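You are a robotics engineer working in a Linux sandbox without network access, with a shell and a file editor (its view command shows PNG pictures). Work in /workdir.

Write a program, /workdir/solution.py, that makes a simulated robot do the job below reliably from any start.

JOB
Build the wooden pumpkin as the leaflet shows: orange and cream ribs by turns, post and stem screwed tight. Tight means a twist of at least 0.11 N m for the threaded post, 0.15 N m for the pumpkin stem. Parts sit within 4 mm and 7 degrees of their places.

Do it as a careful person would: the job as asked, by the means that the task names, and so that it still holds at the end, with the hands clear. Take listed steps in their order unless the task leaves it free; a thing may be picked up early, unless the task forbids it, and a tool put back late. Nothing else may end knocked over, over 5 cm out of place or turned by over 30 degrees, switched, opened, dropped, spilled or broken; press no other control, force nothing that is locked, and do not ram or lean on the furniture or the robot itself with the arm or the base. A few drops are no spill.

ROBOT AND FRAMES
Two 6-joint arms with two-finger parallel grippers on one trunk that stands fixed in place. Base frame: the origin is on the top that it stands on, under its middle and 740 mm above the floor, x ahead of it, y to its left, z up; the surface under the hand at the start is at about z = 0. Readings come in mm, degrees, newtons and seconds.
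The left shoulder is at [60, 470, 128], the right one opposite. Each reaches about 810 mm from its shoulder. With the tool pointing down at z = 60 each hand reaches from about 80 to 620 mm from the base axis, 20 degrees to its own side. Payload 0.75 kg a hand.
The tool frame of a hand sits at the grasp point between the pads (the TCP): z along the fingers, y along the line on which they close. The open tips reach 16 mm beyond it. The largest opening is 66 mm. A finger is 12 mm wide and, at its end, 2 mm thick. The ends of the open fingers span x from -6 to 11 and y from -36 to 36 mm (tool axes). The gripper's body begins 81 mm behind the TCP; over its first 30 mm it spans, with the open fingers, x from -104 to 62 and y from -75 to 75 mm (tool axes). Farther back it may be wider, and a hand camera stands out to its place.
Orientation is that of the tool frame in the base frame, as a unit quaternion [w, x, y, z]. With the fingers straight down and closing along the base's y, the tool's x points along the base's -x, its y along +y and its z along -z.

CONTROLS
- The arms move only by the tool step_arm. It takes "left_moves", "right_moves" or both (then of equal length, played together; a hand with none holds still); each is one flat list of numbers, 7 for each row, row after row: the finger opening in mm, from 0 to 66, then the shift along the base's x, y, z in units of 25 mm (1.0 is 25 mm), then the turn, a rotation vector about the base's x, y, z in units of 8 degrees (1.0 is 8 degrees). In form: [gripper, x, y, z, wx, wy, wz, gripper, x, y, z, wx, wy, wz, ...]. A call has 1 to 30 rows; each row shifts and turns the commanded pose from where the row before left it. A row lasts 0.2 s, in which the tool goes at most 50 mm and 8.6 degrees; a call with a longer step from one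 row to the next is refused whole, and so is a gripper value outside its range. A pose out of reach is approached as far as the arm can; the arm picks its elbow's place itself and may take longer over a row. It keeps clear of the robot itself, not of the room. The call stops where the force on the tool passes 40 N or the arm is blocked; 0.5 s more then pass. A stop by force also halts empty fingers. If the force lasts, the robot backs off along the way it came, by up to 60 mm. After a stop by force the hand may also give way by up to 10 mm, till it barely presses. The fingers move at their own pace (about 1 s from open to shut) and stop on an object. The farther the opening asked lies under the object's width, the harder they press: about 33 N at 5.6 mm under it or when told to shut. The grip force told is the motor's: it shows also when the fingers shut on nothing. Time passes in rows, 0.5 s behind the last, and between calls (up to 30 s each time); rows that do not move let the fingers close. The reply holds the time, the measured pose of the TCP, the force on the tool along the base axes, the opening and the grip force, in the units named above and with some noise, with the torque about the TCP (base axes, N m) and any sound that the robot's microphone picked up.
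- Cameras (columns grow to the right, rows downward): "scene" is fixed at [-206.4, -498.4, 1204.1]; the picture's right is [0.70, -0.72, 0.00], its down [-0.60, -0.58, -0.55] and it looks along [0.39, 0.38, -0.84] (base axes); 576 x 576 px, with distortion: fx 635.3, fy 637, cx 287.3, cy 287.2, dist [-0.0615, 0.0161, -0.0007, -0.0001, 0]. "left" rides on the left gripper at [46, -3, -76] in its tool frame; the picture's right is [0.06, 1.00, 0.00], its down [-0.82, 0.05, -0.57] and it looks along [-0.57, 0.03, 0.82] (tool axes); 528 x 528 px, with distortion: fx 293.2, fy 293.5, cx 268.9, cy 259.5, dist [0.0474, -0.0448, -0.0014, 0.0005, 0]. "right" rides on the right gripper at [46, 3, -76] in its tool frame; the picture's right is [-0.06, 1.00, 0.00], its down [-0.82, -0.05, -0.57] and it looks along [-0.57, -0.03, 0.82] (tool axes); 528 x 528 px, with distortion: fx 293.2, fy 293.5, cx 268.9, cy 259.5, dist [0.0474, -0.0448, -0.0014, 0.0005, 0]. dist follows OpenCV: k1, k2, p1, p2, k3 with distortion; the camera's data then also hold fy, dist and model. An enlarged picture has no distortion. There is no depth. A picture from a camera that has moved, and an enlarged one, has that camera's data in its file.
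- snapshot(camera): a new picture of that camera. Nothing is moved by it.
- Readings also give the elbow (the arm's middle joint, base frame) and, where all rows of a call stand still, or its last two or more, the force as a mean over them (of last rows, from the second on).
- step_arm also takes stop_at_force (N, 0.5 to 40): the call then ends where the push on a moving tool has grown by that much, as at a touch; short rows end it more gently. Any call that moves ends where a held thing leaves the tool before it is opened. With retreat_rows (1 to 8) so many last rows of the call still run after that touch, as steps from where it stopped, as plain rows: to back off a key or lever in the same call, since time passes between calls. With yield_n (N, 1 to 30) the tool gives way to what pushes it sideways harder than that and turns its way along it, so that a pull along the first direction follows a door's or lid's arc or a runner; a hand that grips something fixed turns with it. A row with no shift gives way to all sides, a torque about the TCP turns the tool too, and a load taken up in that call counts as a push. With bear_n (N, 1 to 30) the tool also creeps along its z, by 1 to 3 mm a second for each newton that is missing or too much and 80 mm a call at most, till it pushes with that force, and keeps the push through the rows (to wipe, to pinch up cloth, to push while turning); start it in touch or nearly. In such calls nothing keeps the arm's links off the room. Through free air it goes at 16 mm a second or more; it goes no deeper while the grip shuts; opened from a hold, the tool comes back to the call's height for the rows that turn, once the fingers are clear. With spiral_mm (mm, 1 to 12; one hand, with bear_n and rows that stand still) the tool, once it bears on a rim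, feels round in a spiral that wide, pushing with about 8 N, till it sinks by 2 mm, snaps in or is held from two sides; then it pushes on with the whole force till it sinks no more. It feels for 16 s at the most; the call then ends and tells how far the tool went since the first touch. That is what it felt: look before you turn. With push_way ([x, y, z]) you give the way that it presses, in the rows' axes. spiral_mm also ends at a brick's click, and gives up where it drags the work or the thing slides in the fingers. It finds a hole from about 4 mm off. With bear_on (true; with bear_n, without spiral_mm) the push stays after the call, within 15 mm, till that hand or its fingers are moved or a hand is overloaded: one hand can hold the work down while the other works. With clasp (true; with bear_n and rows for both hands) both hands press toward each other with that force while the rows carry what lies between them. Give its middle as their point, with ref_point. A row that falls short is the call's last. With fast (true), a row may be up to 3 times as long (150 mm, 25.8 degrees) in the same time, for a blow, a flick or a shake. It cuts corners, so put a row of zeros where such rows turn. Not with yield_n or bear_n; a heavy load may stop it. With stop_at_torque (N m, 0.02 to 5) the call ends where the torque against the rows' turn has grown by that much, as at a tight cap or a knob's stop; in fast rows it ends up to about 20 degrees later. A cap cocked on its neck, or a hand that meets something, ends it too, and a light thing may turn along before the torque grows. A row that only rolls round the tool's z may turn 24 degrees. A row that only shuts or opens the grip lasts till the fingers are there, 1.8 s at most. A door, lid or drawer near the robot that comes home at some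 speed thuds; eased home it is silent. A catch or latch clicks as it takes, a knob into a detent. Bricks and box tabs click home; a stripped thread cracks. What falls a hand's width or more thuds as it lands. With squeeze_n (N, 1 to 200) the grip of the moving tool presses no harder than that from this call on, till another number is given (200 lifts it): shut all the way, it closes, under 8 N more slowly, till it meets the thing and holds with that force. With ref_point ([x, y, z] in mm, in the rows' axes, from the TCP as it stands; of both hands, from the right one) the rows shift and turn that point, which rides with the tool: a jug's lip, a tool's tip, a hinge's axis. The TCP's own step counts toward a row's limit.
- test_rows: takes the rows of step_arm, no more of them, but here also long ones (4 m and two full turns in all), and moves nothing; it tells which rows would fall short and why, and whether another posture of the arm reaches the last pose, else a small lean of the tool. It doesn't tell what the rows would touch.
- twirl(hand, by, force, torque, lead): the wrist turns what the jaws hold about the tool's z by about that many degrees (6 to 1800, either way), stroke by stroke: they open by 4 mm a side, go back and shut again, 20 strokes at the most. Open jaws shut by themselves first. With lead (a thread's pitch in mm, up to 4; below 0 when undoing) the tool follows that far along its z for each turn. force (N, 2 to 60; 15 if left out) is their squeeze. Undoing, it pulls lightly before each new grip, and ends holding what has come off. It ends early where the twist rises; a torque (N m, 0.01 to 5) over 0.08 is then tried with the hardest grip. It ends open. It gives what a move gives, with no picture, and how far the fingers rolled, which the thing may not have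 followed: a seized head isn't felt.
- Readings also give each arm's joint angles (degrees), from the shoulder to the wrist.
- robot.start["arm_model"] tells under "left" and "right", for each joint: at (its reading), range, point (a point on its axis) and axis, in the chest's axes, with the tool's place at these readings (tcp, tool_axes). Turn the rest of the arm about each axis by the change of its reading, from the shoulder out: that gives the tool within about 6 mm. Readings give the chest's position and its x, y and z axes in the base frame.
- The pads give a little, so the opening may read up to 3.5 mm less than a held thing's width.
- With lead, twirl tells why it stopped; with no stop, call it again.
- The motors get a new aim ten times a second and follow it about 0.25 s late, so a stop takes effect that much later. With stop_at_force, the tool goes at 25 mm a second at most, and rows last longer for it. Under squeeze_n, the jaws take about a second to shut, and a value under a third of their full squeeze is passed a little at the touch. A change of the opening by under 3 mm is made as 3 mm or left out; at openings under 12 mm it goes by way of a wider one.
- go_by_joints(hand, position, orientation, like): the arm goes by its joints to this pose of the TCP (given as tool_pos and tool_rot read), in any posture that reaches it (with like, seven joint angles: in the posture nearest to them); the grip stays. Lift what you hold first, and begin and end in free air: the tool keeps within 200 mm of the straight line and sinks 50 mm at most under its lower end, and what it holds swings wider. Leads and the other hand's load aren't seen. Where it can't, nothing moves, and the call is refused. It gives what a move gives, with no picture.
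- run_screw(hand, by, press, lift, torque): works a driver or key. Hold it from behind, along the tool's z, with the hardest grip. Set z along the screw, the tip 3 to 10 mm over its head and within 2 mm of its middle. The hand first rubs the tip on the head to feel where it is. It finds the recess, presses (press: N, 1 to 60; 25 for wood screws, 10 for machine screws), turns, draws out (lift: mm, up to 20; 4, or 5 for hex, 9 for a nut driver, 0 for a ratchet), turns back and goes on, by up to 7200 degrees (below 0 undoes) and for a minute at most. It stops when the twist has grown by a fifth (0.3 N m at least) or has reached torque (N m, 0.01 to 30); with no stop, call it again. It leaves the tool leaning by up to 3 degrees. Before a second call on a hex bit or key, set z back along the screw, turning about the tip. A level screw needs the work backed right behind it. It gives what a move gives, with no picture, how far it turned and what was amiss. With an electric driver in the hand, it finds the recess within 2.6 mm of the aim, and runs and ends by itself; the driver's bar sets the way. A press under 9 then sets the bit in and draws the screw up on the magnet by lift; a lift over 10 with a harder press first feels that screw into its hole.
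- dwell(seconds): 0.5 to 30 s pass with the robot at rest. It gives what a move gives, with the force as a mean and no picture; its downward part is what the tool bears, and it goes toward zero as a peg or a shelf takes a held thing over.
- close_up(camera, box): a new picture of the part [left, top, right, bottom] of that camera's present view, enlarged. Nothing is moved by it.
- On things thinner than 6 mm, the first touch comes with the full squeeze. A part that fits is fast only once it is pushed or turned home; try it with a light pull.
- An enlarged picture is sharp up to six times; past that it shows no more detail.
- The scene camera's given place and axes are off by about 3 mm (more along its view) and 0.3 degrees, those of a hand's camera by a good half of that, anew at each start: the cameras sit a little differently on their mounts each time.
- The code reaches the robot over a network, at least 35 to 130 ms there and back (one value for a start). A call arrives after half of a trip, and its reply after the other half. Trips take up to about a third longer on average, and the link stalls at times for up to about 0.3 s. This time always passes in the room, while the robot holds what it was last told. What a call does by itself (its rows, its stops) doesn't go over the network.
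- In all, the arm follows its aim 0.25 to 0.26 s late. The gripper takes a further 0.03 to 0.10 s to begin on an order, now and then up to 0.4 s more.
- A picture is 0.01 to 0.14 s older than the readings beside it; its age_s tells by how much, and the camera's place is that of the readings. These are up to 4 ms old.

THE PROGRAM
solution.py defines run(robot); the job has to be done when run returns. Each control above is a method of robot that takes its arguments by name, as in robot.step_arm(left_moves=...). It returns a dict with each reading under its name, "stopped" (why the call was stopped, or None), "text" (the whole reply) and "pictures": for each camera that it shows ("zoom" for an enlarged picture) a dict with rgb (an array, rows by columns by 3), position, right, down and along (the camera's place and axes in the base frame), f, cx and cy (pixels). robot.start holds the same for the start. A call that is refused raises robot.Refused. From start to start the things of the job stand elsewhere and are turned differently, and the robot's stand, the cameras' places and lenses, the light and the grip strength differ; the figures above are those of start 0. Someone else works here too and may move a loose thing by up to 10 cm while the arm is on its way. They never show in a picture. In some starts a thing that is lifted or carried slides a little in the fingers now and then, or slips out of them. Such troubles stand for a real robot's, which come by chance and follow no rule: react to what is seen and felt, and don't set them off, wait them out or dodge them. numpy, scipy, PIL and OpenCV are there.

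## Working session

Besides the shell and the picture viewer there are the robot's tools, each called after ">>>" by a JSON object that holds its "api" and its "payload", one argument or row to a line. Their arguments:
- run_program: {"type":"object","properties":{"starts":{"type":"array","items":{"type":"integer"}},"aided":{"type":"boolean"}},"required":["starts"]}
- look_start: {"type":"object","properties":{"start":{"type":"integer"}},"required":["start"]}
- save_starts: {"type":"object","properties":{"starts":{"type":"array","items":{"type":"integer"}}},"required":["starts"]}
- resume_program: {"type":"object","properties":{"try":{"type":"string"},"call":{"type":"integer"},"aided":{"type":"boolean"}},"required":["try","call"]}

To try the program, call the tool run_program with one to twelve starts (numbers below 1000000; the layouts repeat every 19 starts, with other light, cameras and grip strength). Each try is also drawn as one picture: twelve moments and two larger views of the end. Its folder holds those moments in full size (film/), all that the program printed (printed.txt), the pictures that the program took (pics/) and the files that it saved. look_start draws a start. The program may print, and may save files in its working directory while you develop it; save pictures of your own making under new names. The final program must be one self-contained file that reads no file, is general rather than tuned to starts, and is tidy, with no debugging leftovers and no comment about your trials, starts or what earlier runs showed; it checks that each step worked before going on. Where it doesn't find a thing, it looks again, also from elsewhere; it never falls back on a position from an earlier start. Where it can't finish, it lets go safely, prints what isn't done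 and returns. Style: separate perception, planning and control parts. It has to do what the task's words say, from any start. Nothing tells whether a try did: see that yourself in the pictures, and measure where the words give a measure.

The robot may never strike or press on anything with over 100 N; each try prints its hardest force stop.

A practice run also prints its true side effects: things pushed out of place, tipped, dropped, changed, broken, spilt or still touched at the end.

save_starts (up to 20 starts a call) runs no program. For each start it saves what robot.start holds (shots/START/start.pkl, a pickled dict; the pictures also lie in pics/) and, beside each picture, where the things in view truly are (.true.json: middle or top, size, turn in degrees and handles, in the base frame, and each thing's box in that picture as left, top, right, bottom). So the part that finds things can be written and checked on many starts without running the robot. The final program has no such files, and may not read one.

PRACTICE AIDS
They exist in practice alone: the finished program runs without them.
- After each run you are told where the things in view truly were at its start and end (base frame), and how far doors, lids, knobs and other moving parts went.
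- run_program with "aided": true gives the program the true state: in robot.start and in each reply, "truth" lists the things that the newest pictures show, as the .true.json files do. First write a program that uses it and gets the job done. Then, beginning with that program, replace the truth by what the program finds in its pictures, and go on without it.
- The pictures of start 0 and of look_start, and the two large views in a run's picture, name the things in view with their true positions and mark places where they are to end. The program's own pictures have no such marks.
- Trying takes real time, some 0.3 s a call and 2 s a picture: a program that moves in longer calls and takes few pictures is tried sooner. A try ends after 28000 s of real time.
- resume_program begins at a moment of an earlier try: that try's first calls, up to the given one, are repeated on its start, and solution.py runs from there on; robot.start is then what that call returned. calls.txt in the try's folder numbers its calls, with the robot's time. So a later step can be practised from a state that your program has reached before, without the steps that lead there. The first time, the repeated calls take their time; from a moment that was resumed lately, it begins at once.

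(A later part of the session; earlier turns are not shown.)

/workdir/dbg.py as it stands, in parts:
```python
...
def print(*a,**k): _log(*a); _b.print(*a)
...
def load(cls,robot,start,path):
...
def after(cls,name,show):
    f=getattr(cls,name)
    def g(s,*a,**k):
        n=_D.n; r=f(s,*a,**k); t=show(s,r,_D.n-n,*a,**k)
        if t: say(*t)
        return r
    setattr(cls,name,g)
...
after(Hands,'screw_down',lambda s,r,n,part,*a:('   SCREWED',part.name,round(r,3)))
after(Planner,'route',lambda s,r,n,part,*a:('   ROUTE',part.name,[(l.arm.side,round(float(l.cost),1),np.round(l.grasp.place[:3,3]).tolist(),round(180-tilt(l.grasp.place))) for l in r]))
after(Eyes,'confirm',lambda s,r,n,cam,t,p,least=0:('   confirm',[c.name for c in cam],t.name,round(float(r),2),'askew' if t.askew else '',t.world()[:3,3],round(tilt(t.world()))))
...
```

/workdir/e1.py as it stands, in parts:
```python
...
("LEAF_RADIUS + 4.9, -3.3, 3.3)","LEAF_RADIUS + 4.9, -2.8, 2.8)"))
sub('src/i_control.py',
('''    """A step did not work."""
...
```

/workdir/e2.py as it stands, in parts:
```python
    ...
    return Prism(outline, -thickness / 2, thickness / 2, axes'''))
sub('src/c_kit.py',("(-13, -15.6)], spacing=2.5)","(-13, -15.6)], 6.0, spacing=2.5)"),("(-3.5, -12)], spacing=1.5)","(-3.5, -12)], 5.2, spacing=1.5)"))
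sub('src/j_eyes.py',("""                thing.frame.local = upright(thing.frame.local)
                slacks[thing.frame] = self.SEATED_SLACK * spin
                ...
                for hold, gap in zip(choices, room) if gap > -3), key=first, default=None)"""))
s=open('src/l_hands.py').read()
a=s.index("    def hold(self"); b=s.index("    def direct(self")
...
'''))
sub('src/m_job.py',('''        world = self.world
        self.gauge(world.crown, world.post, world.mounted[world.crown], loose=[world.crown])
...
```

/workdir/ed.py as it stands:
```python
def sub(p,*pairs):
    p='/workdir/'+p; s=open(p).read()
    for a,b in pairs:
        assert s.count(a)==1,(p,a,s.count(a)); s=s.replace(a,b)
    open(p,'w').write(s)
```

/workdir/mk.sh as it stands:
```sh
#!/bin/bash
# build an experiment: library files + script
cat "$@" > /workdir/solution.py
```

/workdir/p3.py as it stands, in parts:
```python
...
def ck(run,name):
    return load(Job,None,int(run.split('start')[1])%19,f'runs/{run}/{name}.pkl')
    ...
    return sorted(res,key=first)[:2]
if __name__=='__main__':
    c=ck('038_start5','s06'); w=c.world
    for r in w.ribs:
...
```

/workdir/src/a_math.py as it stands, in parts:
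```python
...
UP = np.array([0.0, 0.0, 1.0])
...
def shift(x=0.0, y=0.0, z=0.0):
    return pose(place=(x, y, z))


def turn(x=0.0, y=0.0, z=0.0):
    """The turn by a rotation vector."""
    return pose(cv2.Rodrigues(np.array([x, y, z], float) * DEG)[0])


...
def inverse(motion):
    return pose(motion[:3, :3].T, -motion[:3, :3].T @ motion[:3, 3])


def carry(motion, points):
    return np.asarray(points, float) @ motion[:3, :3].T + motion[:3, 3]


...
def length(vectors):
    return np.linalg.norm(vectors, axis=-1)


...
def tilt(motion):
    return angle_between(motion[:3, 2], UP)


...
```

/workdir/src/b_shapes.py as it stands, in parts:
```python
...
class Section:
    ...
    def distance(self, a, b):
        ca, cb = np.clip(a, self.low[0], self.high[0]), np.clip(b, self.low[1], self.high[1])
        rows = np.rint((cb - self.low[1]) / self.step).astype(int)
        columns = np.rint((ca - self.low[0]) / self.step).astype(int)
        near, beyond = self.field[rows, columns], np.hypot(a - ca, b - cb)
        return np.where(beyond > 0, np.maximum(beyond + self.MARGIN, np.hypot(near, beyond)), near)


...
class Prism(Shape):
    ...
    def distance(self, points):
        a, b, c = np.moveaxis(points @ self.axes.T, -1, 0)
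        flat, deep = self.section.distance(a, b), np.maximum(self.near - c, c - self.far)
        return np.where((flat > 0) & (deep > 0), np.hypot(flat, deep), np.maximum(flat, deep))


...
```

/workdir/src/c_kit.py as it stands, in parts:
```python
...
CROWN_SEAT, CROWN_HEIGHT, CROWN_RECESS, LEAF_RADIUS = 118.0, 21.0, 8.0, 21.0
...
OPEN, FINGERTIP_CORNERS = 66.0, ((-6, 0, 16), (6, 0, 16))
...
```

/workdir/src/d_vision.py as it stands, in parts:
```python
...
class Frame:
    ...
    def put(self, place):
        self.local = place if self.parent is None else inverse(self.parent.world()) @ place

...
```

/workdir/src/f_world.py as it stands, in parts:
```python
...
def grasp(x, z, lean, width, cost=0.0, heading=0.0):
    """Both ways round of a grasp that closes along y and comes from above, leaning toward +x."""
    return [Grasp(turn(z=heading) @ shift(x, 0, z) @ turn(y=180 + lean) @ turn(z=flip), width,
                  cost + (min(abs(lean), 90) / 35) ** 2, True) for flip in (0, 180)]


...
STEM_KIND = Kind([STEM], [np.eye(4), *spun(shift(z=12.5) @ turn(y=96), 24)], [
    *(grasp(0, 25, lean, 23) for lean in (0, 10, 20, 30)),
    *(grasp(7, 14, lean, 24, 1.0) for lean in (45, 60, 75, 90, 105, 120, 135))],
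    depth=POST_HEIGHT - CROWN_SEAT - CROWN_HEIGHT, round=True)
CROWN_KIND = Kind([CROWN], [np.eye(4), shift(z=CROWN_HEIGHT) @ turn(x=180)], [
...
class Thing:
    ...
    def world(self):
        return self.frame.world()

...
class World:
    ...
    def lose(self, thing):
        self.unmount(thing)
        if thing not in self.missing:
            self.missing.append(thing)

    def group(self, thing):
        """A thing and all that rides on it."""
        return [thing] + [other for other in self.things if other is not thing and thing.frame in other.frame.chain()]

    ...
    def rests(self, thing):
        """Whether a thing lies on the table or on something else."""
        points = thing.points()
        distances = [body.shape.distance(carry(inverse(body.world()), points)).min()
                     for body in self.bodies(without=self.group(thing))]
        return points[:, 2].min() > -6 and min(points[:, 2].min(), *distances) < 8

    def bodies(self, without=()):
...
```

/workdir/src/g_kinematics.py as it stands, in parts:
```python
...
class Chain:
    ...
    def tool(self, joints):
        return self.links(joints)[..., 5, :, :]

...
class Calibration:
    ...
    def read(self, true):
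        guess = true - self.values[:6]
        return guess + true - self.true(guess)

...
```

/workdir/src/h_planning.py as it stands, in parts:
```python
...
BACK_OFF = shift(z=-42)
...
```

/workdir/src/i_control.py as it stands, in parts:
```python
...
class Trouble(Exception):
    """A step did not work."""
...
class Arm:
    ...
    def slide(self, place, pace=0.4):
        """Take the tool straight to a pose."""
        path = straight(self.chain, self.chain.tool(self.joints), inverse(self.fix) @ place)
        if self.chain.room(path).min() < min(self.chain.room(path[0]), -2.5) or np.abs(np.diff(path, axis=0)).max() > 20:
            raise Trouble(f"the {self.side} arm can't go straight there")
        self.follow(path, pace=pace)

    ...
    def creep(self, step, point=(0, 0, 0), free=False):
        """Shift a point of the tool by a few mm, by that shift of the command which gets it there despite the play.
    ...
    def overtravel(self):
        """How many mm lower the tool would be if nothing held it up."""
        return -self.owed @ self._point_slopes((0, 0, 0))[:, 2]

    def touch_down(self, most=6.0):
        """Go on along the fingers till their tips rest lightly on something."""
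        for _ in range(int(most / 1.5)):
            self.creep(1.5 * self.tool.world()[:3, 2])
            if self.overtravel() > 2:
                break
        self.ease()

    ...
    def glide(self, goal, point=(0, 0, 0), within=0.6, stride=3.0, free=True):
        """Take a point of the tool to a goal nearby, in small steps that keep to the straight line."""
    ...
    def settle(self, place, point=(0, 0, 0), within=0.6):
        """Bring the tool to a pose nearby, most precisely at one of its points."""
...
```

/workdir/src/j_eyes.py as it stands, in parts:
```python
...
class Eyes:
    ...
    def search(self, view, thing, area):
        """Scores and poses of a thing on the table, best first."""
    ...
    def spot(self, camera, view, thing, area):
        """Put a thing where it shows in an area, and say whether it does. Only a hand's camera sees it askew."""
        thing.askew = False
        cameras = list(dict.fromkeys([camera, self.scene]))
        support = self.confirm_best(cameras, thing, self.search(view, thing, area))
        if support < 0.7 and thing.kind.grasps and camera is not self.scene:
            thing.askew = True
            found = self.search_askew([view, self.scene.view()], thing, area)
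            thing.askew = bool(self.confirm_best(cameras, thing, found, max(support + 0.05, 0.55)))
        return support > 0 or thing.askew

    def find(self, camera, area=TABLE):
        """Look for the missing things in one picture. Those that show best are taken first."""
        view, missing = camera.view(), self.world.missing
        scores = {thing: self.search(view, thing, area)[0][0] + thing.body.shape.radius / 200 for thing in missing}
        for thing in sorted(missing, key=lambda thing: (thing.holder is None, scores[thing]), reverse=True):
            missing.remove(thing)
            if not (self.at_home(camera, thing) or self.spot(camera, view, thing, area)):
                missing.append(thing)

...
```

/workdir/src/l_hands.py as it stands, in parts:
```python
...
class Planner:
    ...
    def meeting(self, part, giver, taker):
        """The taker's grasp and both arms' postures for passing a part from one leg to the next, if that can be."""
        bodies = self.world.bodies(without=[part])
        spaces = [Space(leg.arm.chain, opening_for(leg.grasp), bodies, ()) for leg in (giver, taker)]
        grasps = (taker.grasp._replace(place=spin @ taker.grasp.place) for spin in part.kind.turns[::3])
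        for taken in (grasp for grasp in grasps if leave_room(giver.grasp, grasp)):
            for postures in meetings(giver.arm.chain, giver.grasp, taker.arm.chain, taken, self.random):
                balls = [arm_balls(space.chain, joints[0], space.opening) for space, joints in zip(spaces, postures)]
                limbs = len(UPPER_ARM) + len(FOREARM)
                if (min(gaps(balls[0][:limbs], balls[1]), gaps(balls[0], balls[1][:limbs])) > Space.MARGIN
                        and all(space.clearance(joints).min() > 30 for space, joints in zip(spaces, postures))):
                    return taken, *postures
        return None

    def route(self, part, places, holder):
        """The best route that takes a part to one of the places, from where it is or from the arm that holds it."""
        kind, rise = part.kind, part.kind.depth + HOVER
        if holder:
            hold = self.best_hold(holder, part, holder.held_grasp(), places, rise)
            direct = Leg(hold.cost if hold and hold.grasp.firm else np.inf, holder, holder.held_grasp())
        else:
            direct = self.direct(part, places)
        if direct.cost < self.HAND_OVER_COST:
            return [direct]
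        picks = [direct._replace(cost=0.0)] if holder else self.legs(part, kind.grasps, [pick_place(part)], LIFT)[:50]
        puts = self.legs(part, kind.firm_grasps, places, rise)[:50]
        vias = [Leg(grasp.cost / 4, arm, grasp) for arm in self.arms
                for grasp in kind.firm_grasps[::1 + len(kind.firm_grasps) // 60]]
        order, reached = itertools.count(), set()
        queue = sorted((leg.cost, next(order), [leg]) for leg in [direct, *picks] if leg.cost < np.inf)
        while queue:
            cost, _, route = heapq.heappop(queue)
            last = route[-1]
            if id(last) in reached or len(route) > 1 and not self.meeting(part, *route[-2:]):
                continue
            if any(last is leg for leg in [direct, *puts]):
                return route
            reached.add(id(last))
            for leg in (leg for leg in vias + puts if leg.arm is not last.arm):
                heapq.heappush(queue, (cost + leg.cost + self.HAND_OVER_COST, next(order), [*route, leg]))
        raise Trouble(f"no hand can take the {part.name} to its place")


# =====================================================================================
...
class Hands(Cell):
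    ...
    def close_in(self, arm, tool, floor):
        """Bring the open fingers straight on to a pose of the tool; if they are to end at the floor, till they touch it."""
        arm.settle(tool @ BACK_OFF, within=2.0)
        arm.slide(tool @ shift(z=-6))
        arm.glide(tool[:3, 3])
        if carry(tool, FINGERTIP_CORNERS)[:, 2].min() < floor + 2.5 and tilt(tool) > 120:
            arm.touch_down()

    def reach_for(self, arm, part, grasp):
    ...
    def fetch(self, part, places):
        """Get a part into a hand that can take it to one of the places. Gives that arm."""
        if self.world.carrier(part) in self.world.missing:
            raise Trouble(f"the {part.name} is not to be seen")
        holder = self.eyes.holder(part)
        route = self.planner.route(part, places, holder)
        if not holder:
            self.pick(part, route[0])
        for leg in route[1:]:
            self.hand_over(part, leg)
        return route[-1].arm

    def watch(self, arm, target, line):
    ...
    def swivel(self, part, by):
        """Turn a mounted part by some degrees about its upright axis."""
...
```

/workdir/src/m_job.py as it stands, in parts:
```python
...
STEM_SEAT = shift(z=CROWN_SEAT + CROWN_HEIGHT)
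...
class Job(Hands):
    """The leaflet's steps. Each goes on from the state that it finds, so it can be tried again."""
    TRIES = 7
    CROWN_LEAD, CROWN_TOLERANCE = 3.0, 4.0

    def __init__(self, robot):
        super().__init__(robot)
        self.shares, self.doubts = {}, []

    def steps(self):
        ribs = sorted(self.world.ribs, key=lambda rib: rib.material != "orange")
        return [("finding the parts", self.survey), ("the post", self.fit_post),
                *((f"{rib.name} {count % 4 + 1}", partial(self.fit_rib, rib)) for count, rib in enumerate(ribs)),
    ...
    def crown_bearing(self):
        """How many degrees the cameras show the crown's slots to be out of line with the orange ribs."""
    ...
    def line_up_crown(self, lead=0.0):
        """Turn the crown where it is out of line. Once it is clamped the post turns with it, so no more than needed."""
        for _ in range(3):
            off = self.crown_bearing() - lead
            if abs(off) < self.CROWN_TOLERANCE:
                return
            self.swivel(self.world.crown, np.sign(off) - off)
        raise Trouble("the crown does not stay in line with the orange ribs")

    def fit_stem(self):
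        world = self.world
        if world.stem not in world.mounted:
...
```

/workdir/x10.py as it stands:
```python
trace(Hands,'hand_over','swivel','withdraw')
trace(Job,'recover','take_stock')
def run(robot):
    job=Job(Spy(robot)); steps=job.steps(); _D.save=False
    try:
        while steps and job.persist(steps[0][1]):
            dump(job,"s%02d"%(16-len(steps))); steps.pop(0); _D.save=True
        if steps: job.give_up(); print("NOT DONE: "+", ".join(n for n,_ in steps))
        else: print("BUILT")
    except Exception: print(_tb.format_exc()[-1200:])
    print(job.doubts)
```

View /workdir/m.jpg

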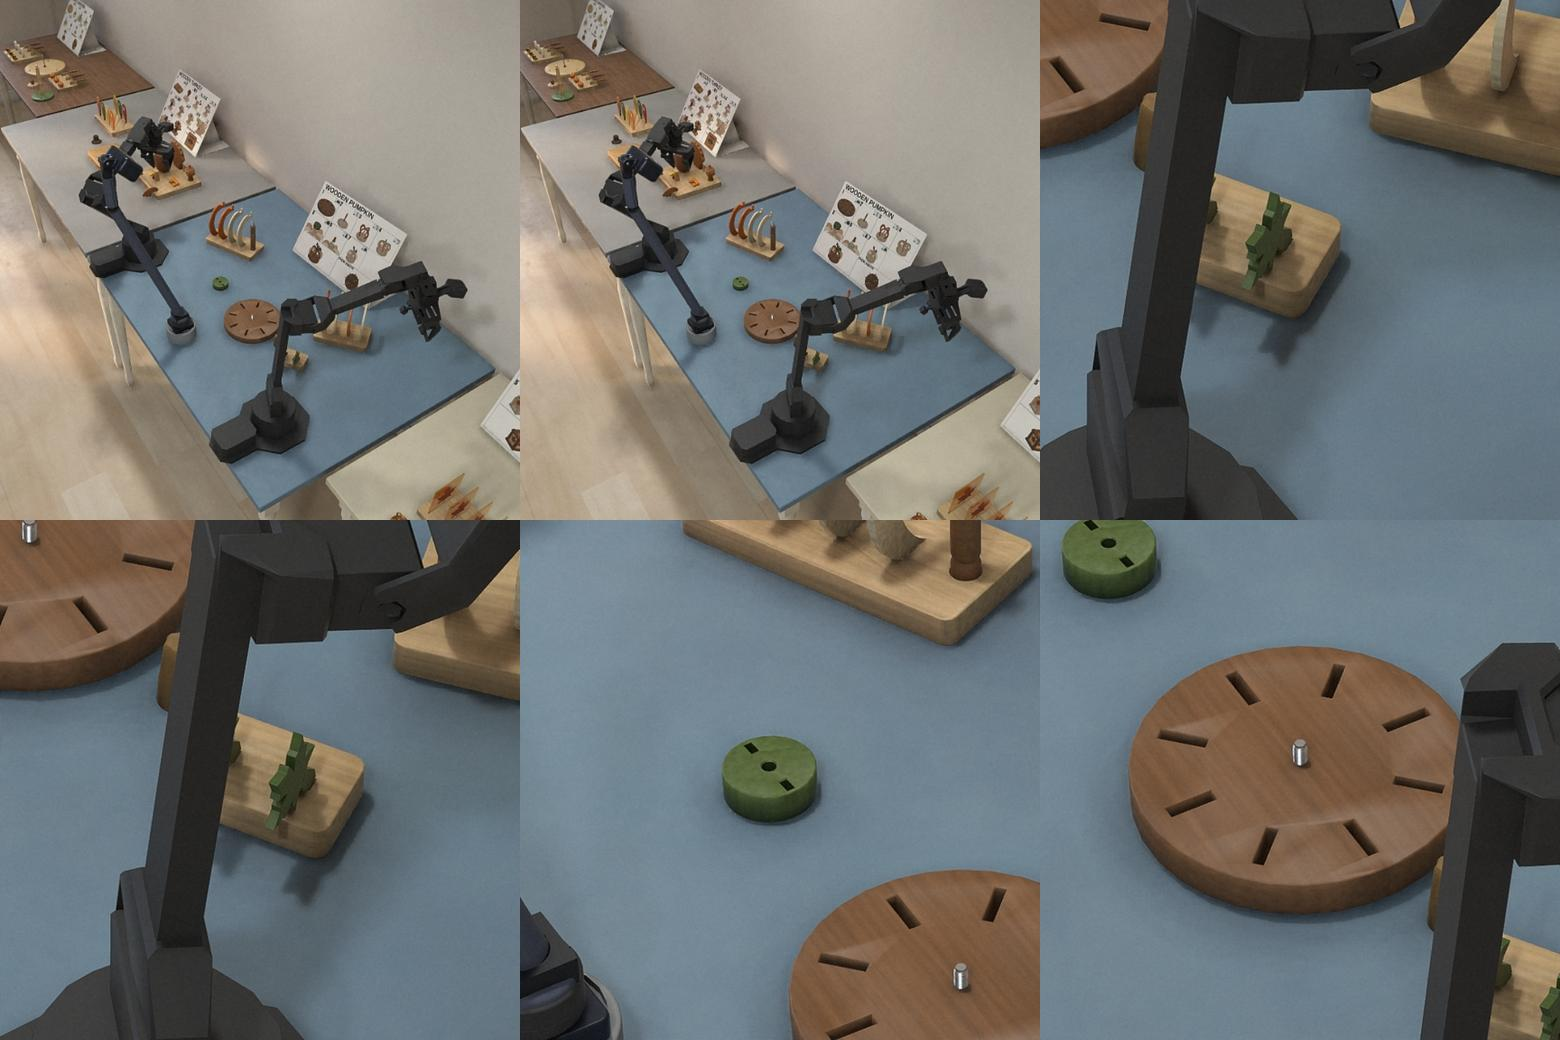

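```bash
cd /workdir && python3 - <<'EOF'
import glob,re,collections,numpy as np
st=collections.defaultdict(list); later=collections.defaultdict(list)
for f in sorted(glob.glob('runs/04[0-7]_*/log.txt')):
    first=True
    for l in open(f):
        if 'CHECKPOINT s00' in l: first=False
        m=re.search(r"confirm \['scene'\] ([a-z ]+) ([0-9.]+) ",l)
        if m: (st if first else later)[m[1]].append(float(m[2]))
for d in (st,later):
    for k,v in d.items(): print(k,len(v),np.sort(v)[:22].tolist(),np.median(v))
    print()
EOF
for f in runs/0[34]*/log.txt; do python3 - "$f" <<'EOF'
import sys,re,numpy as np
last={}
for l in open(sys.argv[1]):
    m=re.search(r"^\[ *(\d+).*TRUE (green crown|pumpkin stem|round pumpkin base) \((.*)\)",l)
    if m:
        v=np.array([float(x) for x in m[3].split(',')]); o=last.get(m[2]); last[m[2]]=v
        if o is not None and abs(o[2]-v[2])<2 and v[2]<25 and np.hypot(*(v-o)[:2])>20: print(sys.argv[1].split('/')[1],m[1],m[2],o[:2],v[:2],'base',last['round pumpkin base'][:2], round(np.hypot(*(v-last['round pumpkin base'])[:2])))
EOF
done
```

```text
base 111 [0.0, 0.0, 0.0, 0.0, 0.0, 0.0, 0.0, 0.0, 0.0, 0.0, 0.0, 0.0, 0.0, 0.0, 0.0, 0.0, 0.0, 0.0, 0.0, 0.0, 0.0, 0.0] 0.0
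short rack 53 [0.62, 0.76, 0.81, 0.84, 0.84, 0.84, 0.84, 0.84, 0.84, 0.84, 0.84, 0.86, 0.86, 0.87, 0.87, 0.88, 0.89, 0.91, 0.91, 0.91, 0.91, 0.91] 0.91
long rack 57 [0.69, 0.84, 0.85, 0.86, 0.86, 0.86, 0.86, 0.86, 0.86, 0.86, 0.87, 0.87, 0.88, 0.89, 0.91, 0.91, 0.92, 0.92, 0.92, 0.92, 0.92, 0.92] 0.93
stem 56 [0.0, 0.0, 0.0, 0.0, 0.0, 0.55, 0.67, 0.68, 0.75, 0.79, 0.79, 0.79, 0.79, 0.79, 0.79, 0.8, 0.8, 0.8, 0.8, 0.81, 0.81, 0.81] 0.85
leaf block 51 [0.47, 0.5, 0.52, 0.52, 0.52, 0.58, 0.73, 0.74, 0.74, 0.74, 0.74, 0.74, 0.74, 0.74, 0.76, 0.79, 0.79, 0.8, 0.8, 0.8, 0.81, 0.81] 0.87
crown 58 [0.77, 0.78, 0.78, 0.78, 0.79, 0.79, 0.79, 0.8, 0.8, 0.82, 0.84, 0.85, 0.85, 0.85, 0.86, 0.88, 0.89, 0.89, 0.89, 0.89, 0.89, 0.9] 0.9

base 109 [0.78, 0.79, 0.8, 0.8, 0.8, 0.8, 0.8, 0.8, 0.81, 0.81, 0.81, 0.83, 0.84, 0.84, 0.85, 0.86, 0.86, 0.86, 0.87, 0.87, 0.87, 0.87] 0.89
long rack 93 [0.52, 0.52, 0.52, 0.52, 0.52, 0.53, 0.53, 0.53, 0.54, 0.54, 0.55, 0.58, 0.58, 0.58, 0.6, 0.61, 0.64, 0.64, 0.66, 0.67, 0.7, 0.71] 0.9
short rack 81 [0.54, 0.55, 0.56, 0.65, 0.65, 0.66, 0.67, 0.67, 0.69, 0.7, 0.7, 0.7, 0.7, 0.72, 0.73, 0.74, 0.74, 0.77, 0.82, 0.84, 0.84, 0.85] 0.89
crown 51 [0.0, 0.0, 0.0, 0.0, 0.0, 0.0, 0.0, 0.79, 0.89, 0.9, 0.9, 0.9, 0.91, 0.91, 0.91, 0.91, 0.91, 0.91, 0.91, 0.91, 0.91, 0.91] 0.92
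stem 55 [0.82, 0.82, 0.82, 0.83, 0.83, 0.83, 0.83, 0.84, 0.84, 0.84, 0.85, 0.85, 0.85, 0.85, 0.85, 0.85, 0.85, 0.86, 0.86, 0.86, 0.86, 0.86] 0.89
leaf block 66 [0.81, 0.81, 0.82, 0.82, 0.82, 0.82, 0.83, 0.83, 0.83, 0.84, 0.84, 0.85, 0.85, 0.85, 0.85, 0.85, 0.86, 0.87, 0.87, 0.87, 0.87, 0.87] 0.89
cream rib 30 [0.0, 0.0, 0.0, 0.0, 0.0, 0.0, 0.0, 0.0, 0.0, 0.0, 0.0, 0.0, 0.0, 0.0, 0.0, 0.0, 0.0, 0.0, 0.0, 0.0, 0.0, 0.0] 0.0
orange rib 9 [0.0, 0.0, 0.0, 0.0, 0.0, 0.0, 0.0, 0.54, 0.63] 0.0
leaf 7 [0.0, 0.0, 0.0, 0.87, 0.87, 0.87, 0.88] 0.87
post 1 [0.76] 0.76

040_start1 838 pumpkin stem [ 327. -186.] [ 274. -185.] base [252. -18.] 168
040_start4 784 green crown [302. 143.] [259. 227.] base [226. -47.] 276
042_start16 798 green crown [234. 175.] [155. 189.] base [278. -58.] 276
044_start5 952 green crown [195. 122.] [200. 218.] base [212. -77.] 295
045_start8 864 green crown [257. 188.] [250. 108.] base [236. -30.] 139
```

```bash
cd /workdir && python3 - <<'EOF'
from ed import sub
sub('src/f_world.py',('''        """Whether a thing lies on the table or on something else."""
        points = thing.points()
        distances = [body.shape.distance(carry(inverse(body.world()), points)).min()
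                     for body in self.bodies(without=self.group(thing))]
        return points[:, 2].min() > -6 and min(points[:, 2].min(), *distances) < 8
''','''        """Whether a thing lies on the table or on something else, and not inside either."""
        points = thing.points()
        distances = np.min([points[:, 2]] + [body.shape.distance(carry(inverse(body.world()), points))
                                             for body in self.bodies(without=self.group(thing))], 0)
        return points[:, 2].min() > -6 and distances.min() < 8 and np.mean(distances < -3) < 0.3
'''))
sub('src/j_eyes.py',('''        """Put a thing where it shows in an area, and say whether it does. Only a hand's camera sees it askew."""
''','''        """Put a thing where it shows in an area, and say whether that is sure.

        Only a hand's camera sees a part askew, or is trusted where it shows poorly.
        """
'''),('''        if support < 0.7 and thing.kind.grasps and camera is not self.scene:
            thing.askew = True
''','''        if support < 0.7 and thing.kind.grasps:
            if camera is self.scene:
                return False
            thing.askew = True
'''),('''        """Look for the missing things in one picture. Those that show best are taken first."""
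        view, missing = camera.view(), self.world.missing
        scores = {thing: self.search(view, thing, area)[0][0] + thing.body.shape.radius / 200 for thing in missing}
        for thing in sorted(missing, key=lambda thing: (thing.holder is None, scores[thing]), reverse=True):
''','''        """Look for the missing things in one picture; first the large ones, and those that show best."""
        view, missing = camera.view(), self.world.missing
        scores = {thing: self.search(view, thing, area)[0][0] + thing.body.shape.radius / 200 for thing in missing}
        for thing in sorted(missing, key=lambda thing: (bool(thing.kind.grasps), bool(thing.holder), -scores[thing])):
'''))
sub('src/l_hands.py',('''        raise Trouble(f"no hand can take the {part.name} to its place")

''','''        return None

'''),('''        route = self.planner.route(part, places, holder)
        if not holder:
''','''        route = self.planner.route(part, places, holder)
        if route is None:
            if not holder:
                self.world.lose(part)
            raise Trouble(f"no hand can take the {part.name} to its place")
        if not holder:
'''),('''        """The best route that takes a part to one of the places, from where it is or from the arm that holds it."""''',
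'''        """The best route for a part to one of the places, from where it is or from the arm that holds it; or None."""'''))
sub('dbg.py',("after(Planner,'route',lambda s,r,n,part,*a:('   ROUTE',part.name,[(l","after(Planner,'route',lambda s,r,n,part,*a:('   ROUTE',part.name,r and [(l"))
EOF
cat > p11.py <<'EOF'
# feasibility of picking the stem or crown close beside the finished ribs
exec(open('p3.py').read().split("if __name__=='__main__':\n    c=ck")[0])
import sys,glob,time
which=sys.argv[1]; rng=np.random.default_rng(3); res=[]
runs={int(f.split('start')[1].split('/')[0])%19:f.split('/')[1] for f in sorted(glob.glob('runs/04[0-5]_*/s10.pkl'))}
for lay,run in sorted(runs.items()):
    c=ck(run,'s10' if which=='stem' else 's09'); w=c.world; part=getattr(w,which); home=part.world(); out=[]
    seat=[w.post.world()@STEM_SEAT] if which=='stem' else [w.post.world()@turn(z=a)@shift(z=CROWN_SEAT) for a in (0,180)]
    bodies=w.bodies(without=[part]); n=0
    for _ in range(3000):
        d=rng.uniform(-100,100,2)
        if length(d)>100: continue
        part.frame.put(shift(*d)@home); dist=length(part.world()[:2,3]-w.base.world()[:2,3]); r=12.2 if which=='stem' else 29
        if dist-r>135 or min(b.shape.distance(carry(inverse(b.world()),part.points())).min() for b in bodies)<10: continue
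        route=c.planner.route(part,seat,None); res.append((dist-r-97,route is not None)); out.append((round(dist),route and [round(float(l.cost),1) for l in route])); n+=1
        if n==int(sys.argv[2]): break
    print(lay,out,flush=True)
res=np.array(res)
for a in range(10,40,7): print(a,res[(res[:,0]>=a)&(res[:,0]<a+7),1].mean(),((res[:,0]>=a)&(res[:,0]<a+7)).sum())
EOF
(time python3 p11.py stem 5 > o1.txt 2>&1 &  python3 p11.py crown 3 > o2.txt 2>&1; wait) 2>&1 | tail -3; cat o1.txt o2.txt
```

```text
real	0m11.198s
user	0m10.916s
sys	0m0.137s
0 [(122, [4.3]), (125, [15.8]), (134, [14.6]), (127, [3.4]), (124, [13.8])]
1 [(122, [2.6]), (147, [1.0]), (142, [1.3]), (124, [2.3]), (137, [1.6])]
2 [(123, [1.3]), (132, [1.1]), (131, [1.3]), (143, [1.1]), (141, [1.3])]
3 [(131, [3.7]), (130, [1.8]), (147, [1.7]), (125, [2.9]), (135, [4.7])]
4 [(144, [1.4]), (145, [1.0]), (122, [1.8]), (144, [1.7]), (142, [2.3])]
5 [(122, [3.3]), (145, [1.4]), (143, [3.3]), (132, [1.5]), (129, [2.2])]
6 [(142, [2.8]), (129, [1.2]), (127, [5.1]), (140, [1.6]), (139, [1.3])]
7 [(141, [5.9]), (143, [1.9]), (146, [1.8]), (122, [7.1]), (131, [4.2])]
8 [(142, [2.0]), (145, [8.1]), (130, [1.8]), (134, [1.6]), (134, [1.8])]
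9 [(145, [1.2]), (136, [2.0]), (143, [1.4]), (143, [1.2]), (141, [2.4])]
10 [(133, [1.5]), (129, [1.3]), (138, [1.4]), (147, [1.2]), (126, [2.0])]
11 [(133, [2.1]), (142, [1.2]), (133, [2.0]), (143, [1.3]), (133, [2.1])]
12 [(134, [1.2]), (145, [1.3]), (121, [2.8]), (138, [1.5]), (123, [3.3])]
13 [(121, [4.7]), (146, [1.7]), (137, [1.4]), (139, [1.4]), (142, [1.5])]
14 [(138, [2.1]), (134, [1.5]), (141, [1.7]), (125, None), (141, [1.5])]
15 [(126, [4.1]), (144, [4.3]), (135, [2.7]), (126, [16.8]), (145, [1.4])]
16 [(144, [13.7, 0.9]), (143, [11.6, 0.9]), (145, [13.4, 0.9]), (133, [18.0, 0.9]), (139, [13.9, 0.9])]
17 [(144, [1.3]), (126, [1.7]), (129, [1.7]), (140, [1.6]), (146, [1.4])]
18 [(141, [2.1]), (133, [2.6]), (126, [2.9]), (125, [2.8]), (139, [2.4])]
/workdir/p11.py:19: RuntimeWarning: Mean of empty slice.
  for a in range(10,40,7): print(a,res[(res[:,0]>=a)&(res[:,0]<a+7),1].mean(),((res[:,0]>=a)&(res[:,0]<a+7)).sum())
numpy/_core/_methods.py:144: RuntimeWarning: invalid value encountered in scalar divide
  ret = ret.dtype.type(ret / rcount)
10 0.9473684210526315 19
17 1.0 16
24 1.0 23
31 1.0 37
38 nan 0
0 [(160, [5.1]), (154, [4.3]), (145, [3.9])]
1 [(149, [5.0]), (138, [6.8]), (138, [5.3])]
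2 [(136, [4.5]), (153, [5.8]), (160, [3.4])]
3 [(152, [3.5]), (137, [5.1]), (157, [5.7])]
4 [(154, [3.4]), (145, [3.3]), (163, [3.2])]
5 [(155, [4.5]), (153, [8.8]), (155, [8.1])]
6 [(158, [10.5]), (155, [1.6, 1.7, 2.8]), (144, [6.8])]
7 [(143, [6.1]), (147, [6.3]), (157, [6.2])]
8 [(156, [3.7]), (138, [4.0]), (153, [3.7])]
9 [(163, [6.6]), (157, [7.5]), (144, [5.6])]
10 [(149, [4.3]), (163, [4.4]), (141, [4.4])]
11 [(151, [6.5]), (158, [5.9]), (136, [5.7])]
12 [(152, [5.3]), (143, [4.0]), (140, [7.3])]
13 [(156, [3.5]), (162, [3.5]), (164, [3.5])]
14 [(136, [5.9]), (157, [6.2]), (155, [7.3])]
15 [(140, [4.8]), (155, [3.2]), (159, [3.2])]
16 [(163, [2.4]), (164, [3.2]), (154, [3.2])]
17 [(160, [2.9]), (158, [2.9]), (155, [2.9])]
18 [(148, [4.4]), (157, [3.5]), (147, [3.7])]
/workdir/p11.py:19: RuntimeWarning: Mean of empty slice.
  for a in range(10,40,7): print(a,res[(res[:,0]>=a)&(res[:,0]<a+7),1].mean(),((res[:,0]>=a)&(res[:,0]<a+7)).sum())
numpy/_core/_methods.py:144: RuntimeWarning: invalid value encountered in scalar divide
  ret = ret.dtype.type(ret / rcount)
10 1.0 10
17 1.0 11
24 1.0 20
31 1.0 16
38 nan 0
```

```bash
cd /workdir && python3 - <<'EOF'
from ed import sub
sub('src/c_kit.py') if False else None
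sub('src/f_world.py',('''    *(grasp(0, 25, lean, 23) for lean in (0, 10, 20, 30)),
''','''    *(grasp(0, 25, lean, 23) for lean in (0, 10, 20, 30)),
    *(grasp(lean / 8, 33, lean, 22, 1.5) for lean in (10, 25, 40, 55)),
'''))
EOF
python3 p11.py stem 5 2>/dev/null | grep -E "^(0|6|14|15|16|8|7) \["; grep -A14 "^\[1575" runs/045_start6/log.txt | cut -c1-220 | head -5; awk '{n=$0; gsub(/^\[ */,"",n); n=n+0; if(n>=1560 && n<=1592) print}' runs/045_start6/log.txt | grep -vE "rims|NOTE" | cut -c1-200
```

```text
0 [(122, [4.3]), (125, [10.5]), (134, [8.8]), (127, [3.4]), (124, [6.4])]
6 [(142, [2.8]), (129, [1.2]), (127, [3.1]), (140, [1.6]), (139, [1.3])]
7 [(141, [5.9]), (143, [1.9]), (146, [1.8]), (122, [5.7]), (131, [3.4])]
8 [(142, [2.0]), (145, [5.5]), (130, [1.8]), (134, [1.6]), (134, [1.8])]
14 [(138, [2.1]), (134, [1.5]), (141, [1.7]), (125, [7.8]), (141, [1.5])]
15 [(126, [4.1]), (144, [4.3]), (135, [2.7]), (126, [8.7]), (145, [1.4])]
16 [(144, [13.7, 0.9]), (143, [11.6, 0.9]), (145, [13.4, 0.9]), (133, [18.0, 0.9]), (139, [13.9, 0.9])]
[1575  1888s cpu 127]   fit f1575_267 leaf:0.96 | 
[1583  1896s cpu 127] STOPPED step_arm stopped in row 2 (right hand): the force on the tool passed its limit at 46 N (the readings are from after the stop); the commanded pose is now the measured one
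[1583  1896s cpu 127] NOTE step_arm stops so far : 1, the hardest at 46 N
[1583  1896s cpu 127] NOTE step_arm stopped in row 2 (right hand) : the force on the tool passed its limit at 46 N (the readings are from after the stop); the commanded pose is now the measured one
[1583  1896s cpu 127] TROUBLE in pick : the right arm stopped: stopped in row 2 (right hand): the force on the tool passed its limit at 46 N (the readings are from after the stop); the commanded pose is now the measured 
[1560  1865s cpu 124]   fit f1560_259 block:0.89 | leaf block[-3.7  2.3 -0.  -0.   0.   0.2]
[1560  1865s cpu 124]    confirm ['scene'] leaf block 0.89  [ 250.5  -297.61   -0.  ] 0
[1562  1865s cpu 124]   fit f1562_260 block:0.89 leaf:0.08 | leaf[-0.   0.2 -0.1 -0.5 -0.6 -0.2]
[1563  1865s cpu 124]   fit f1563_261 leaf:0.90 | leaf[ 0.4  0.  -0.2 -0.   1.5  0. ]
[1563  1865s cpu 124]   fit f1563_262 leaf:0.72 | leaf[ 2.  -0.  -1.6 -0.  -2.7  0. ]
[1563  1865s cpu 124]    confirm ['scene'] leaf 0.87  [ 118.5  -291.16    3.  ] 90
[1563  1865s cpu 124]    SPOT scene leaf  [ 149. -286.    3.] 90 true ([144.0, -293.0, 3.0], 90, [0.0, 6.0])
[1568  1876s cpu 125]   fit f1568_263 block:0.84 leaf:0.04 | leaf block[-0.5 -1.1 -0.  -0.  -0.   0.7] leaf[ 0.   0.1 -0.3 -0.6  0.6  0.9] right[-0.6  0.  -0.9  0.5  0.7 -0.4]
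[1570  1876s cpu 125]   fit f1570_264 leaf:0.89/0.90 | leaf[ 4.2  0.  -1.7 -0.  -0.1  0. ] right[ 0.4 -1.7 -0.5 -0.1  0.2  0.3] cam[-0.2 -0.1 -3.2  0.1 -0.1  0. ]
[1570  1876s cpu 125]   fit f1570_265 leaf:0.74/0.69 | leaf[  3.5   0.   -8.6  -0.  -13.2   0. ] right[ 1.  -1.9  0.1 -0.2  0.1  0.1]
[1570  1876s cpu 125]    confirm ['right', 'scene'] leaf 0.88  [ 116.26 -290.92    3.  ] 90
[1570  1876s cpu 125]    SPOT right leaf  [ 147. -286.    3.] 90 true ([144.0, -293.0, 3.0], 90, [0.0, 6.0])
[1570  1876s cpu 127]    ROUTE leaf [('right', 11.7, [10.0, -16.0, 15.0], 73), ('left', 2.4, [-2.0, 0.0, -3.0], 145), ('right', 1.3, [20.0, 0.0, 35.0], 10)]
[1570  1876s cpu 127] pick leaf
[1572  1882s cpu 127]   fit f1572_266 leaf:0.90 | leaf[-0.8  0.  -2.1  0.   0.3  0. ] right[-0.5 -0.3 -0.9 -0.3  0.1  0.2]
[1575  1888s cpu 127]   fit f1575_267 leaf:0.96 | 
[1583  1896s cpu 127] STOPPED step_arm stopped in row 2 (right hand): the force on the tool passed its limit at 46 N (the readings are from after the stop); the commanded pose is now the measured one
[1583  1896s cpu 127] TROUBLE in pick : the right arm stopped: stopped in row 2 (right hand): the force on the tool passed its limit at 46 N (the readings are from after the stop); the commanded pose 
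[1583  1896s cpu 127] recover
[1583  1896s cpu 127] withdraw left
[1583  1896s cpu 127] withdraw right
[1587  1906s cpu 127] take_stock
[1588  1906s cpu 128]   fit f1588_268 base:0.88 rib:0.81 rib:0.92 rib:0.94 rib:0.87 rib:0.87 rib:0.93 rib:0.91 rib:0.92 leaf:0.92 post:0.87 crown:0.86 stem:0.81 | base[-2.   1.5  0.  -0.  -0.   0.1] o
[1588  1906s cpu 128]    confirm ['scene'] base 0.88  [232.61 -75.76  24.  ] 0
[1589  1906s cpu 128]   fit f1589_269 rack:0.95 | long rack[ 1.1 -2.9 -0.   0.   0.   0. ]
[1589  1906s cpu 128]    confirm ['scene'] long rack 0.95  [400.01 333.61  -0.  ] 0
[1590  1906s cpu 128]   fit f1590_270 rack:0.94 | short rack[ 0.3 -2.5 -0.   0.  -0.   0. ]
[1590  1906s cpu 128]    confirm ['scene'] short rack 0.94  [ 452.22 -289.4    -0.  ] 0
[1591  1906s cpu 128]   fit f1591_271 block:0.89 | leaf block[ 0.5 -2.3 -0.  -0.   0.   0. ]
[1591  1906s cpu 128]    confirm ['scene'] leaf block 0.89  [ 248.85 -295.98   -0.  ] 0
[1592  1906s cpu 128]   fit f1592_272 leaf:0.90 | leaf[ 0.3  0.   2.4 -0.   1.   0. ]
[1592  1906s cpu 128]    confirm ['scene'] leaf 0.87  [ 116.43 -290.14    3.  ] 90
[1592  1906s cpu 130]    ROUTE leaf [('right', 12.5, [6.0, -14.0, 10.0], 90), ('left', 2.4, [-2.0, 0.0, -3.0], 145), ('right', 1.4, [20.0, 0.0, 35.0], 20)]
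[1592  1906s cpu 130] pick leaf
```

```bash
cd /workdir && python3 - <<'EOF'
import pickle,numpy as np
np.set_printoptions(precision=2,suppress=True,linewidth=200)
cs=pickle.load(open('runs/045_start6/creeps.pkl','rb'))
for c in cs:
    if 1574<=c[0]<=1612: print(c[0],c[1],c[2],'step',c[7],'moved',c[8],'cmd-read',(c[5]-c[6]),'read',c[6].round())
EOF
sed -n '1577,1586p' runs/045_start6/calls.txt | cut -c1-200
```

```text
1577 right True step [-0.42 -0.98 -2.68] moved [-0.02 -0.69 -2.18] cmd-read [-0.13  0.05  0.08 -0.02 -0.19 -0.19] read [ 54.  -3. 140.  17.  61.  29.]
1578 right True step [-0.83 -1.28 -3.18] moved [-0.32 -0.4  -1.19] cmd-read [-0.12  0.28  0.38  0.01 -0.65 -0.08] read [ 54.  -3. 141.  17.  61.  28.]
1579 right True step [-0.51 -0.88 -1.99] moved [-0.11  0.2  -0.1 ] cmd-read [-0.12  0.51  0.65 -0.03 -1.05 -0.28] read [ 54.  -3. 141.  17.  60.  28.]
1580 right True step [-0.4  -1.08 -1.88] moved [ 0.06 -0.22 -0.11] cmd-read [-0.09  0.68  0.88 -0.33 -1.49 -0.27] read [ 53.  -3. 141.  18.  60.  28.]
1581 right True step [-0.46 -0.85 -1.77] moved [-0.01 -0.   -0.1 ] cmd-read [-0.06  0.89  1.12 -0.34 -1.86 -0.32] read [ 53.  -3. 141.  18.  60.  28.]
1582 right True step [-0.45 -0.85 -1.67] moved [-0.01  0.1  -0.  ] cmd-read [-0.03  1.1   1.36 -0.38 -2.22 -0.48] read [ 53.  -3. 141.  18.  60.  28.]
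1599 right True step [-0.47 -1.42 -2.89] moved [-0.23 -1.3  -1.99] cmd-read [ 0.13 -0.79  0.15 -0.15 -0.16  0.14] read [ 70. -23. 147.   1.  56.  56.]
1601 right True step [-0.14 -0.23 -2.98] moved [-0.23 -0.18 -1.99] cmd-read [-0.08  0.16  0.2   0.08 -0.24  0.02] read [ 69. -16. 151.   2.  45.  55.]
1602 right True step [-0.04 -0.29 -3.98] moved [-0.2   0.21 -5.39] cmd-read [-0.04 -0.25  0.18 -0.08  0.14  0.07] read [ 69. -15. 151.   2.  44.  55.]
1603 right True step [ 0.16 -0.49  1.42] moved [ 0.15 -0.03  0.29] cmd-read [-0.13 -0.64 -0.64 -0.09  0.59  0.12] read [ 69. -15. 151.   2.  45.  55.]
1604 right True step [ 0.02 -0.46  1.12] moved [-0.36 -1.3   2.  ] cmd-read [-0.12 -1.14  0.04 -0.01  0.57  0.08] read [ 69. -15. 151.   2.  45.  55.]
1605 right True step [ 0.38  0.83 -0.88] moved [ 0.06  0.1  -1.  ] cmd-read [ 0.34 -0.46  0.05 -0.15  0.06  0.61] read [ 69. -15. 151.   2.  45.  55.]
1606 right True step [0.31 0.74 0.12] moved [-0.07 -0.32  0.3 ] cmd-read [ 0.19 -0.23 -0.87 -0.14  0.24  0.47] read [ 69. -15. 151.   2.  45.  55.]
1607 right True step [ 0.38  1.05 -0.17] moved [0.6 1.7 0.5] cmd-read [-0.04 -0.17 -0.74 -0.14  0.06  0.23] read [ 69. -15. 150.   2.  45.  55.]
1608 right False step [-0.02 -0.02 -1.5 ] moved [-0.02  0.19 -1.5 ] cmd-read [-0.04 -0.15 -0.76 -0.2  -0.09  0.17] read [ 69. -14. 150.   2.  45.  55.]
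1609 right False step [-0.02 -0.02 -1.5 ] moved [ 0.65  1.83 -0.29] cmd-read [-0.03 -0.54  0.36 -0.14 -0.16  0.13] read [ 69. -14. 150.   2.  44.  55.]
1610 right False step [-0.01 -0.   -1.5 ] moved [-0.12  0.31 -0.1 ] cmd-read [ 0.22 -0.03  0.62 -0.12 -0.68  0.46] read [ 69. -14. 151.   2.  44.  55.]
1577 1890.8 s step_arm
1578 1891.7 s step_arm
1579 1892.7 s step_arm
1580 1893.7 s step_arm
1581 1894.6 s step_arm
1582 1895.6 s step_arm
1583 1896.5 s step_arm
1584 1898.3 s step_arm
1585 1900.0 s step_arm
1586 1900.8 s go_by_joints
```

```bash
cd /workdir && python3 - <<'EOF'
from ed import sub
sub('src/i_control.py',('''    def touch_down(self, most=6.0):
        """Go on along the fingers till their tips rest lightly on something."""
        for _ in range(int(most / 1.5)):
            self.creep(1.5 * self.tool.world()[:3, 2])
            if self.overtravel() > 2:
''','''    def touch_down(self, most=9.0):
        """Go on along the fingers till their tips rest lightly on something."""
        start = self.tool.world()
        for depth in np.arange(1.5, most + 1, 1.5):
            miss = carry(start, depth * UP) - self.tool.world()[:3, 3]
            self.creep(miss * min(1, 2 / length(miss)))
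            if self.overtravel() > 2:
'''))
sub('src/l_hands.py',('''        """Bring the open fingers straight on to a pose of the tool; if they are to end at the floor, till they touch it."""
        arm.settle(tool @ BACK_OFF, within=2.0)
        arm.slide(tool @ shift(z=-6))
        arm.glide(tool[:3, 3])
        if carry(tool, FINGERTIP_CORNERS)[:, 2].min() < floor + 2.5 and tilt(tool) > 120:
            arm.touch_down()
''','''        """Bring the open fingers straight on to a pose of the tool. If they are to end at the floor, feel for it."""
        low = carry(tool, FINGERTIP_CORNERS)[:, 2].min() < floor + 2.5 and tilt(tool) > 120
        goal = tool @ shift(z=-3 * low)
        arm.settle(tool @ BACK_OFF, within=2.0)
        arm.slide(goal @ shift(z=-6))
        arm.glide(goal[:3, 3])
        if low:
            arm.touch_down()
'''))
EOF
for f in runs/04[0-7]*/log.txt; do echo $(echo $f | cut -d/ -f2) $(grep -E "CROWN|SCREWED|\] swivel" $f | sed -E 's/^\[[^]]*\] +//; s/CROWN/C/; s/SCREWED/S/; s/ true /\//; s/swivel crown/SW/' | tr '\n' '|'); done
```

```text
040_start0 S post 0.237|C 3.1/3.0|S stem 0.211|C 2.3/2.0|
040_start1 S post 0.237|C 3.5/4.0|S stem 0.218|C 1.2/2.0|
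040_start10 S post 0.19|
040_start4 S post 0.213|C 3.3/4.0|S stem 0.237|C -1.9/-1.0|
041_start11 S post 0.214|C -1.3/-1.0|SW|C 2.0/2.0|S stem 0.237|C 0.8/1.0|
041_start12 S post 0.23|C 2.6/2.0|S stem 0.229|C -3.1/-4.0|
041_start13 S post 0.215|C 2.3/2.0|S stem 0.212|C 0.1/1.0|
041_start14 S post 0.211|C 2.8/2.0|S stem 0.325|C 2.0/1.0|
041_start15 S post 0.214|C 3.0/3.0|S stem 0.254|C -2.1/-2.0|
041_start16 S post 0.215|
041_start17
041_start18 S post 0.212|C 3.0/2.0|S stem 0.243|C -0.9/-2.0|
042_start10 S post 0.183|C 3.6/4.0|S stem 0.214|C -4.4/-4.0|SW|C -0.3/0.0|
042_start13 S post 0.173|C 3.3/3.0|S stem 0.213|C -3.6/-4.0|
042_start16 S post 0.218|C 4.9/-7.0|S stem 0.229|C 4.2/-10.0|SW|C 5.5/-14.0|SW|C 3.0/-19.0|
042_start17 S post 0.232|C 3.0/3.0|S stem 0.274|C 2.4/2.0|
042_start18 S post 0.239|C 3.7/4.0|S stem 0.264|C 2.6/3.0|
042_start7 S post 0.227|C 3.4/4.0|S stem 0.243|C 2.2/2.0|
043_start16 S post 0.218|C 3.4/4.0|S stem 0.222|C 2.0/2.0|
043_start2 S post 0.219|C 3.0/4.0|S stem 0.252|C 2.1/3.0|
043_start3 S post 0.182|C 2.8/3.0|S stem 0.218|C -7.0/-7.0|SW|C -0.7/-1.0|
044_start5 S post 0.214|
044_start6 S post 0.189|
044_start8 S post 0.228|
044_start9 S post 0.223|
045_start5 S post 0.242|C 3.0/2.0|S stem 0.225|C -3.7/-5.0|
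045_start6 S post 0.199|C 2.6/3.0|S stem 0.237|C -2.7/-3.0|
045_start8 S post 0.213|C 3.9/5.0|S stem 0.241|C -6.5/-6.0|SW|C -0.6/0.0|
045_start9 S post 0.23|C 3.9/4.0|S stem 0.226|C -0.8/0.0|
047_start101 S post 0.22|
```

```bash
cd /workdir && python3 - <<'EOF'
from ed import sub
sub('src/m_job.py',('''    CROWN_LEAD, CROWN_TOLERANCE = 3.0, 4.0
''','''    CROWN_LEAD, CROWN_AIM, CROWN_TOLERANCE = 2.0, 2.7, 5.0
'''),('''        for _ in range(3):
            off = self.crown_bearing() - lead
            if abs(off) < self.CROWN_TOLERANCE:
                return
            self.swivel(self.world.crown, np.sign(off) - off)
        raise Trouble("the crown does not stay in line with the orange ribs")
''','''        off = self.crown_bearing() - lead
        for _ in range(3):
            if abs(off) > self.CROWN_AIM:
                self.swivel(self.world.crown, np.sign(off) - off)
                off = self.crown_bearing() - lead
        if abs(off) > self.CROWN_TOLERANCE:
            raise Trouble("the crown does not stay in line with the orange ribs")
'''))
EOF
./mk.sh src/[a-y]_*.py dbg.py x10.py && python3 -c "import solution" && df -h /workdir | tail -1 && du -sh runs
```

```text
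/dev/vda        252G  9.0G   73G  12% /
7.5G	runs
```

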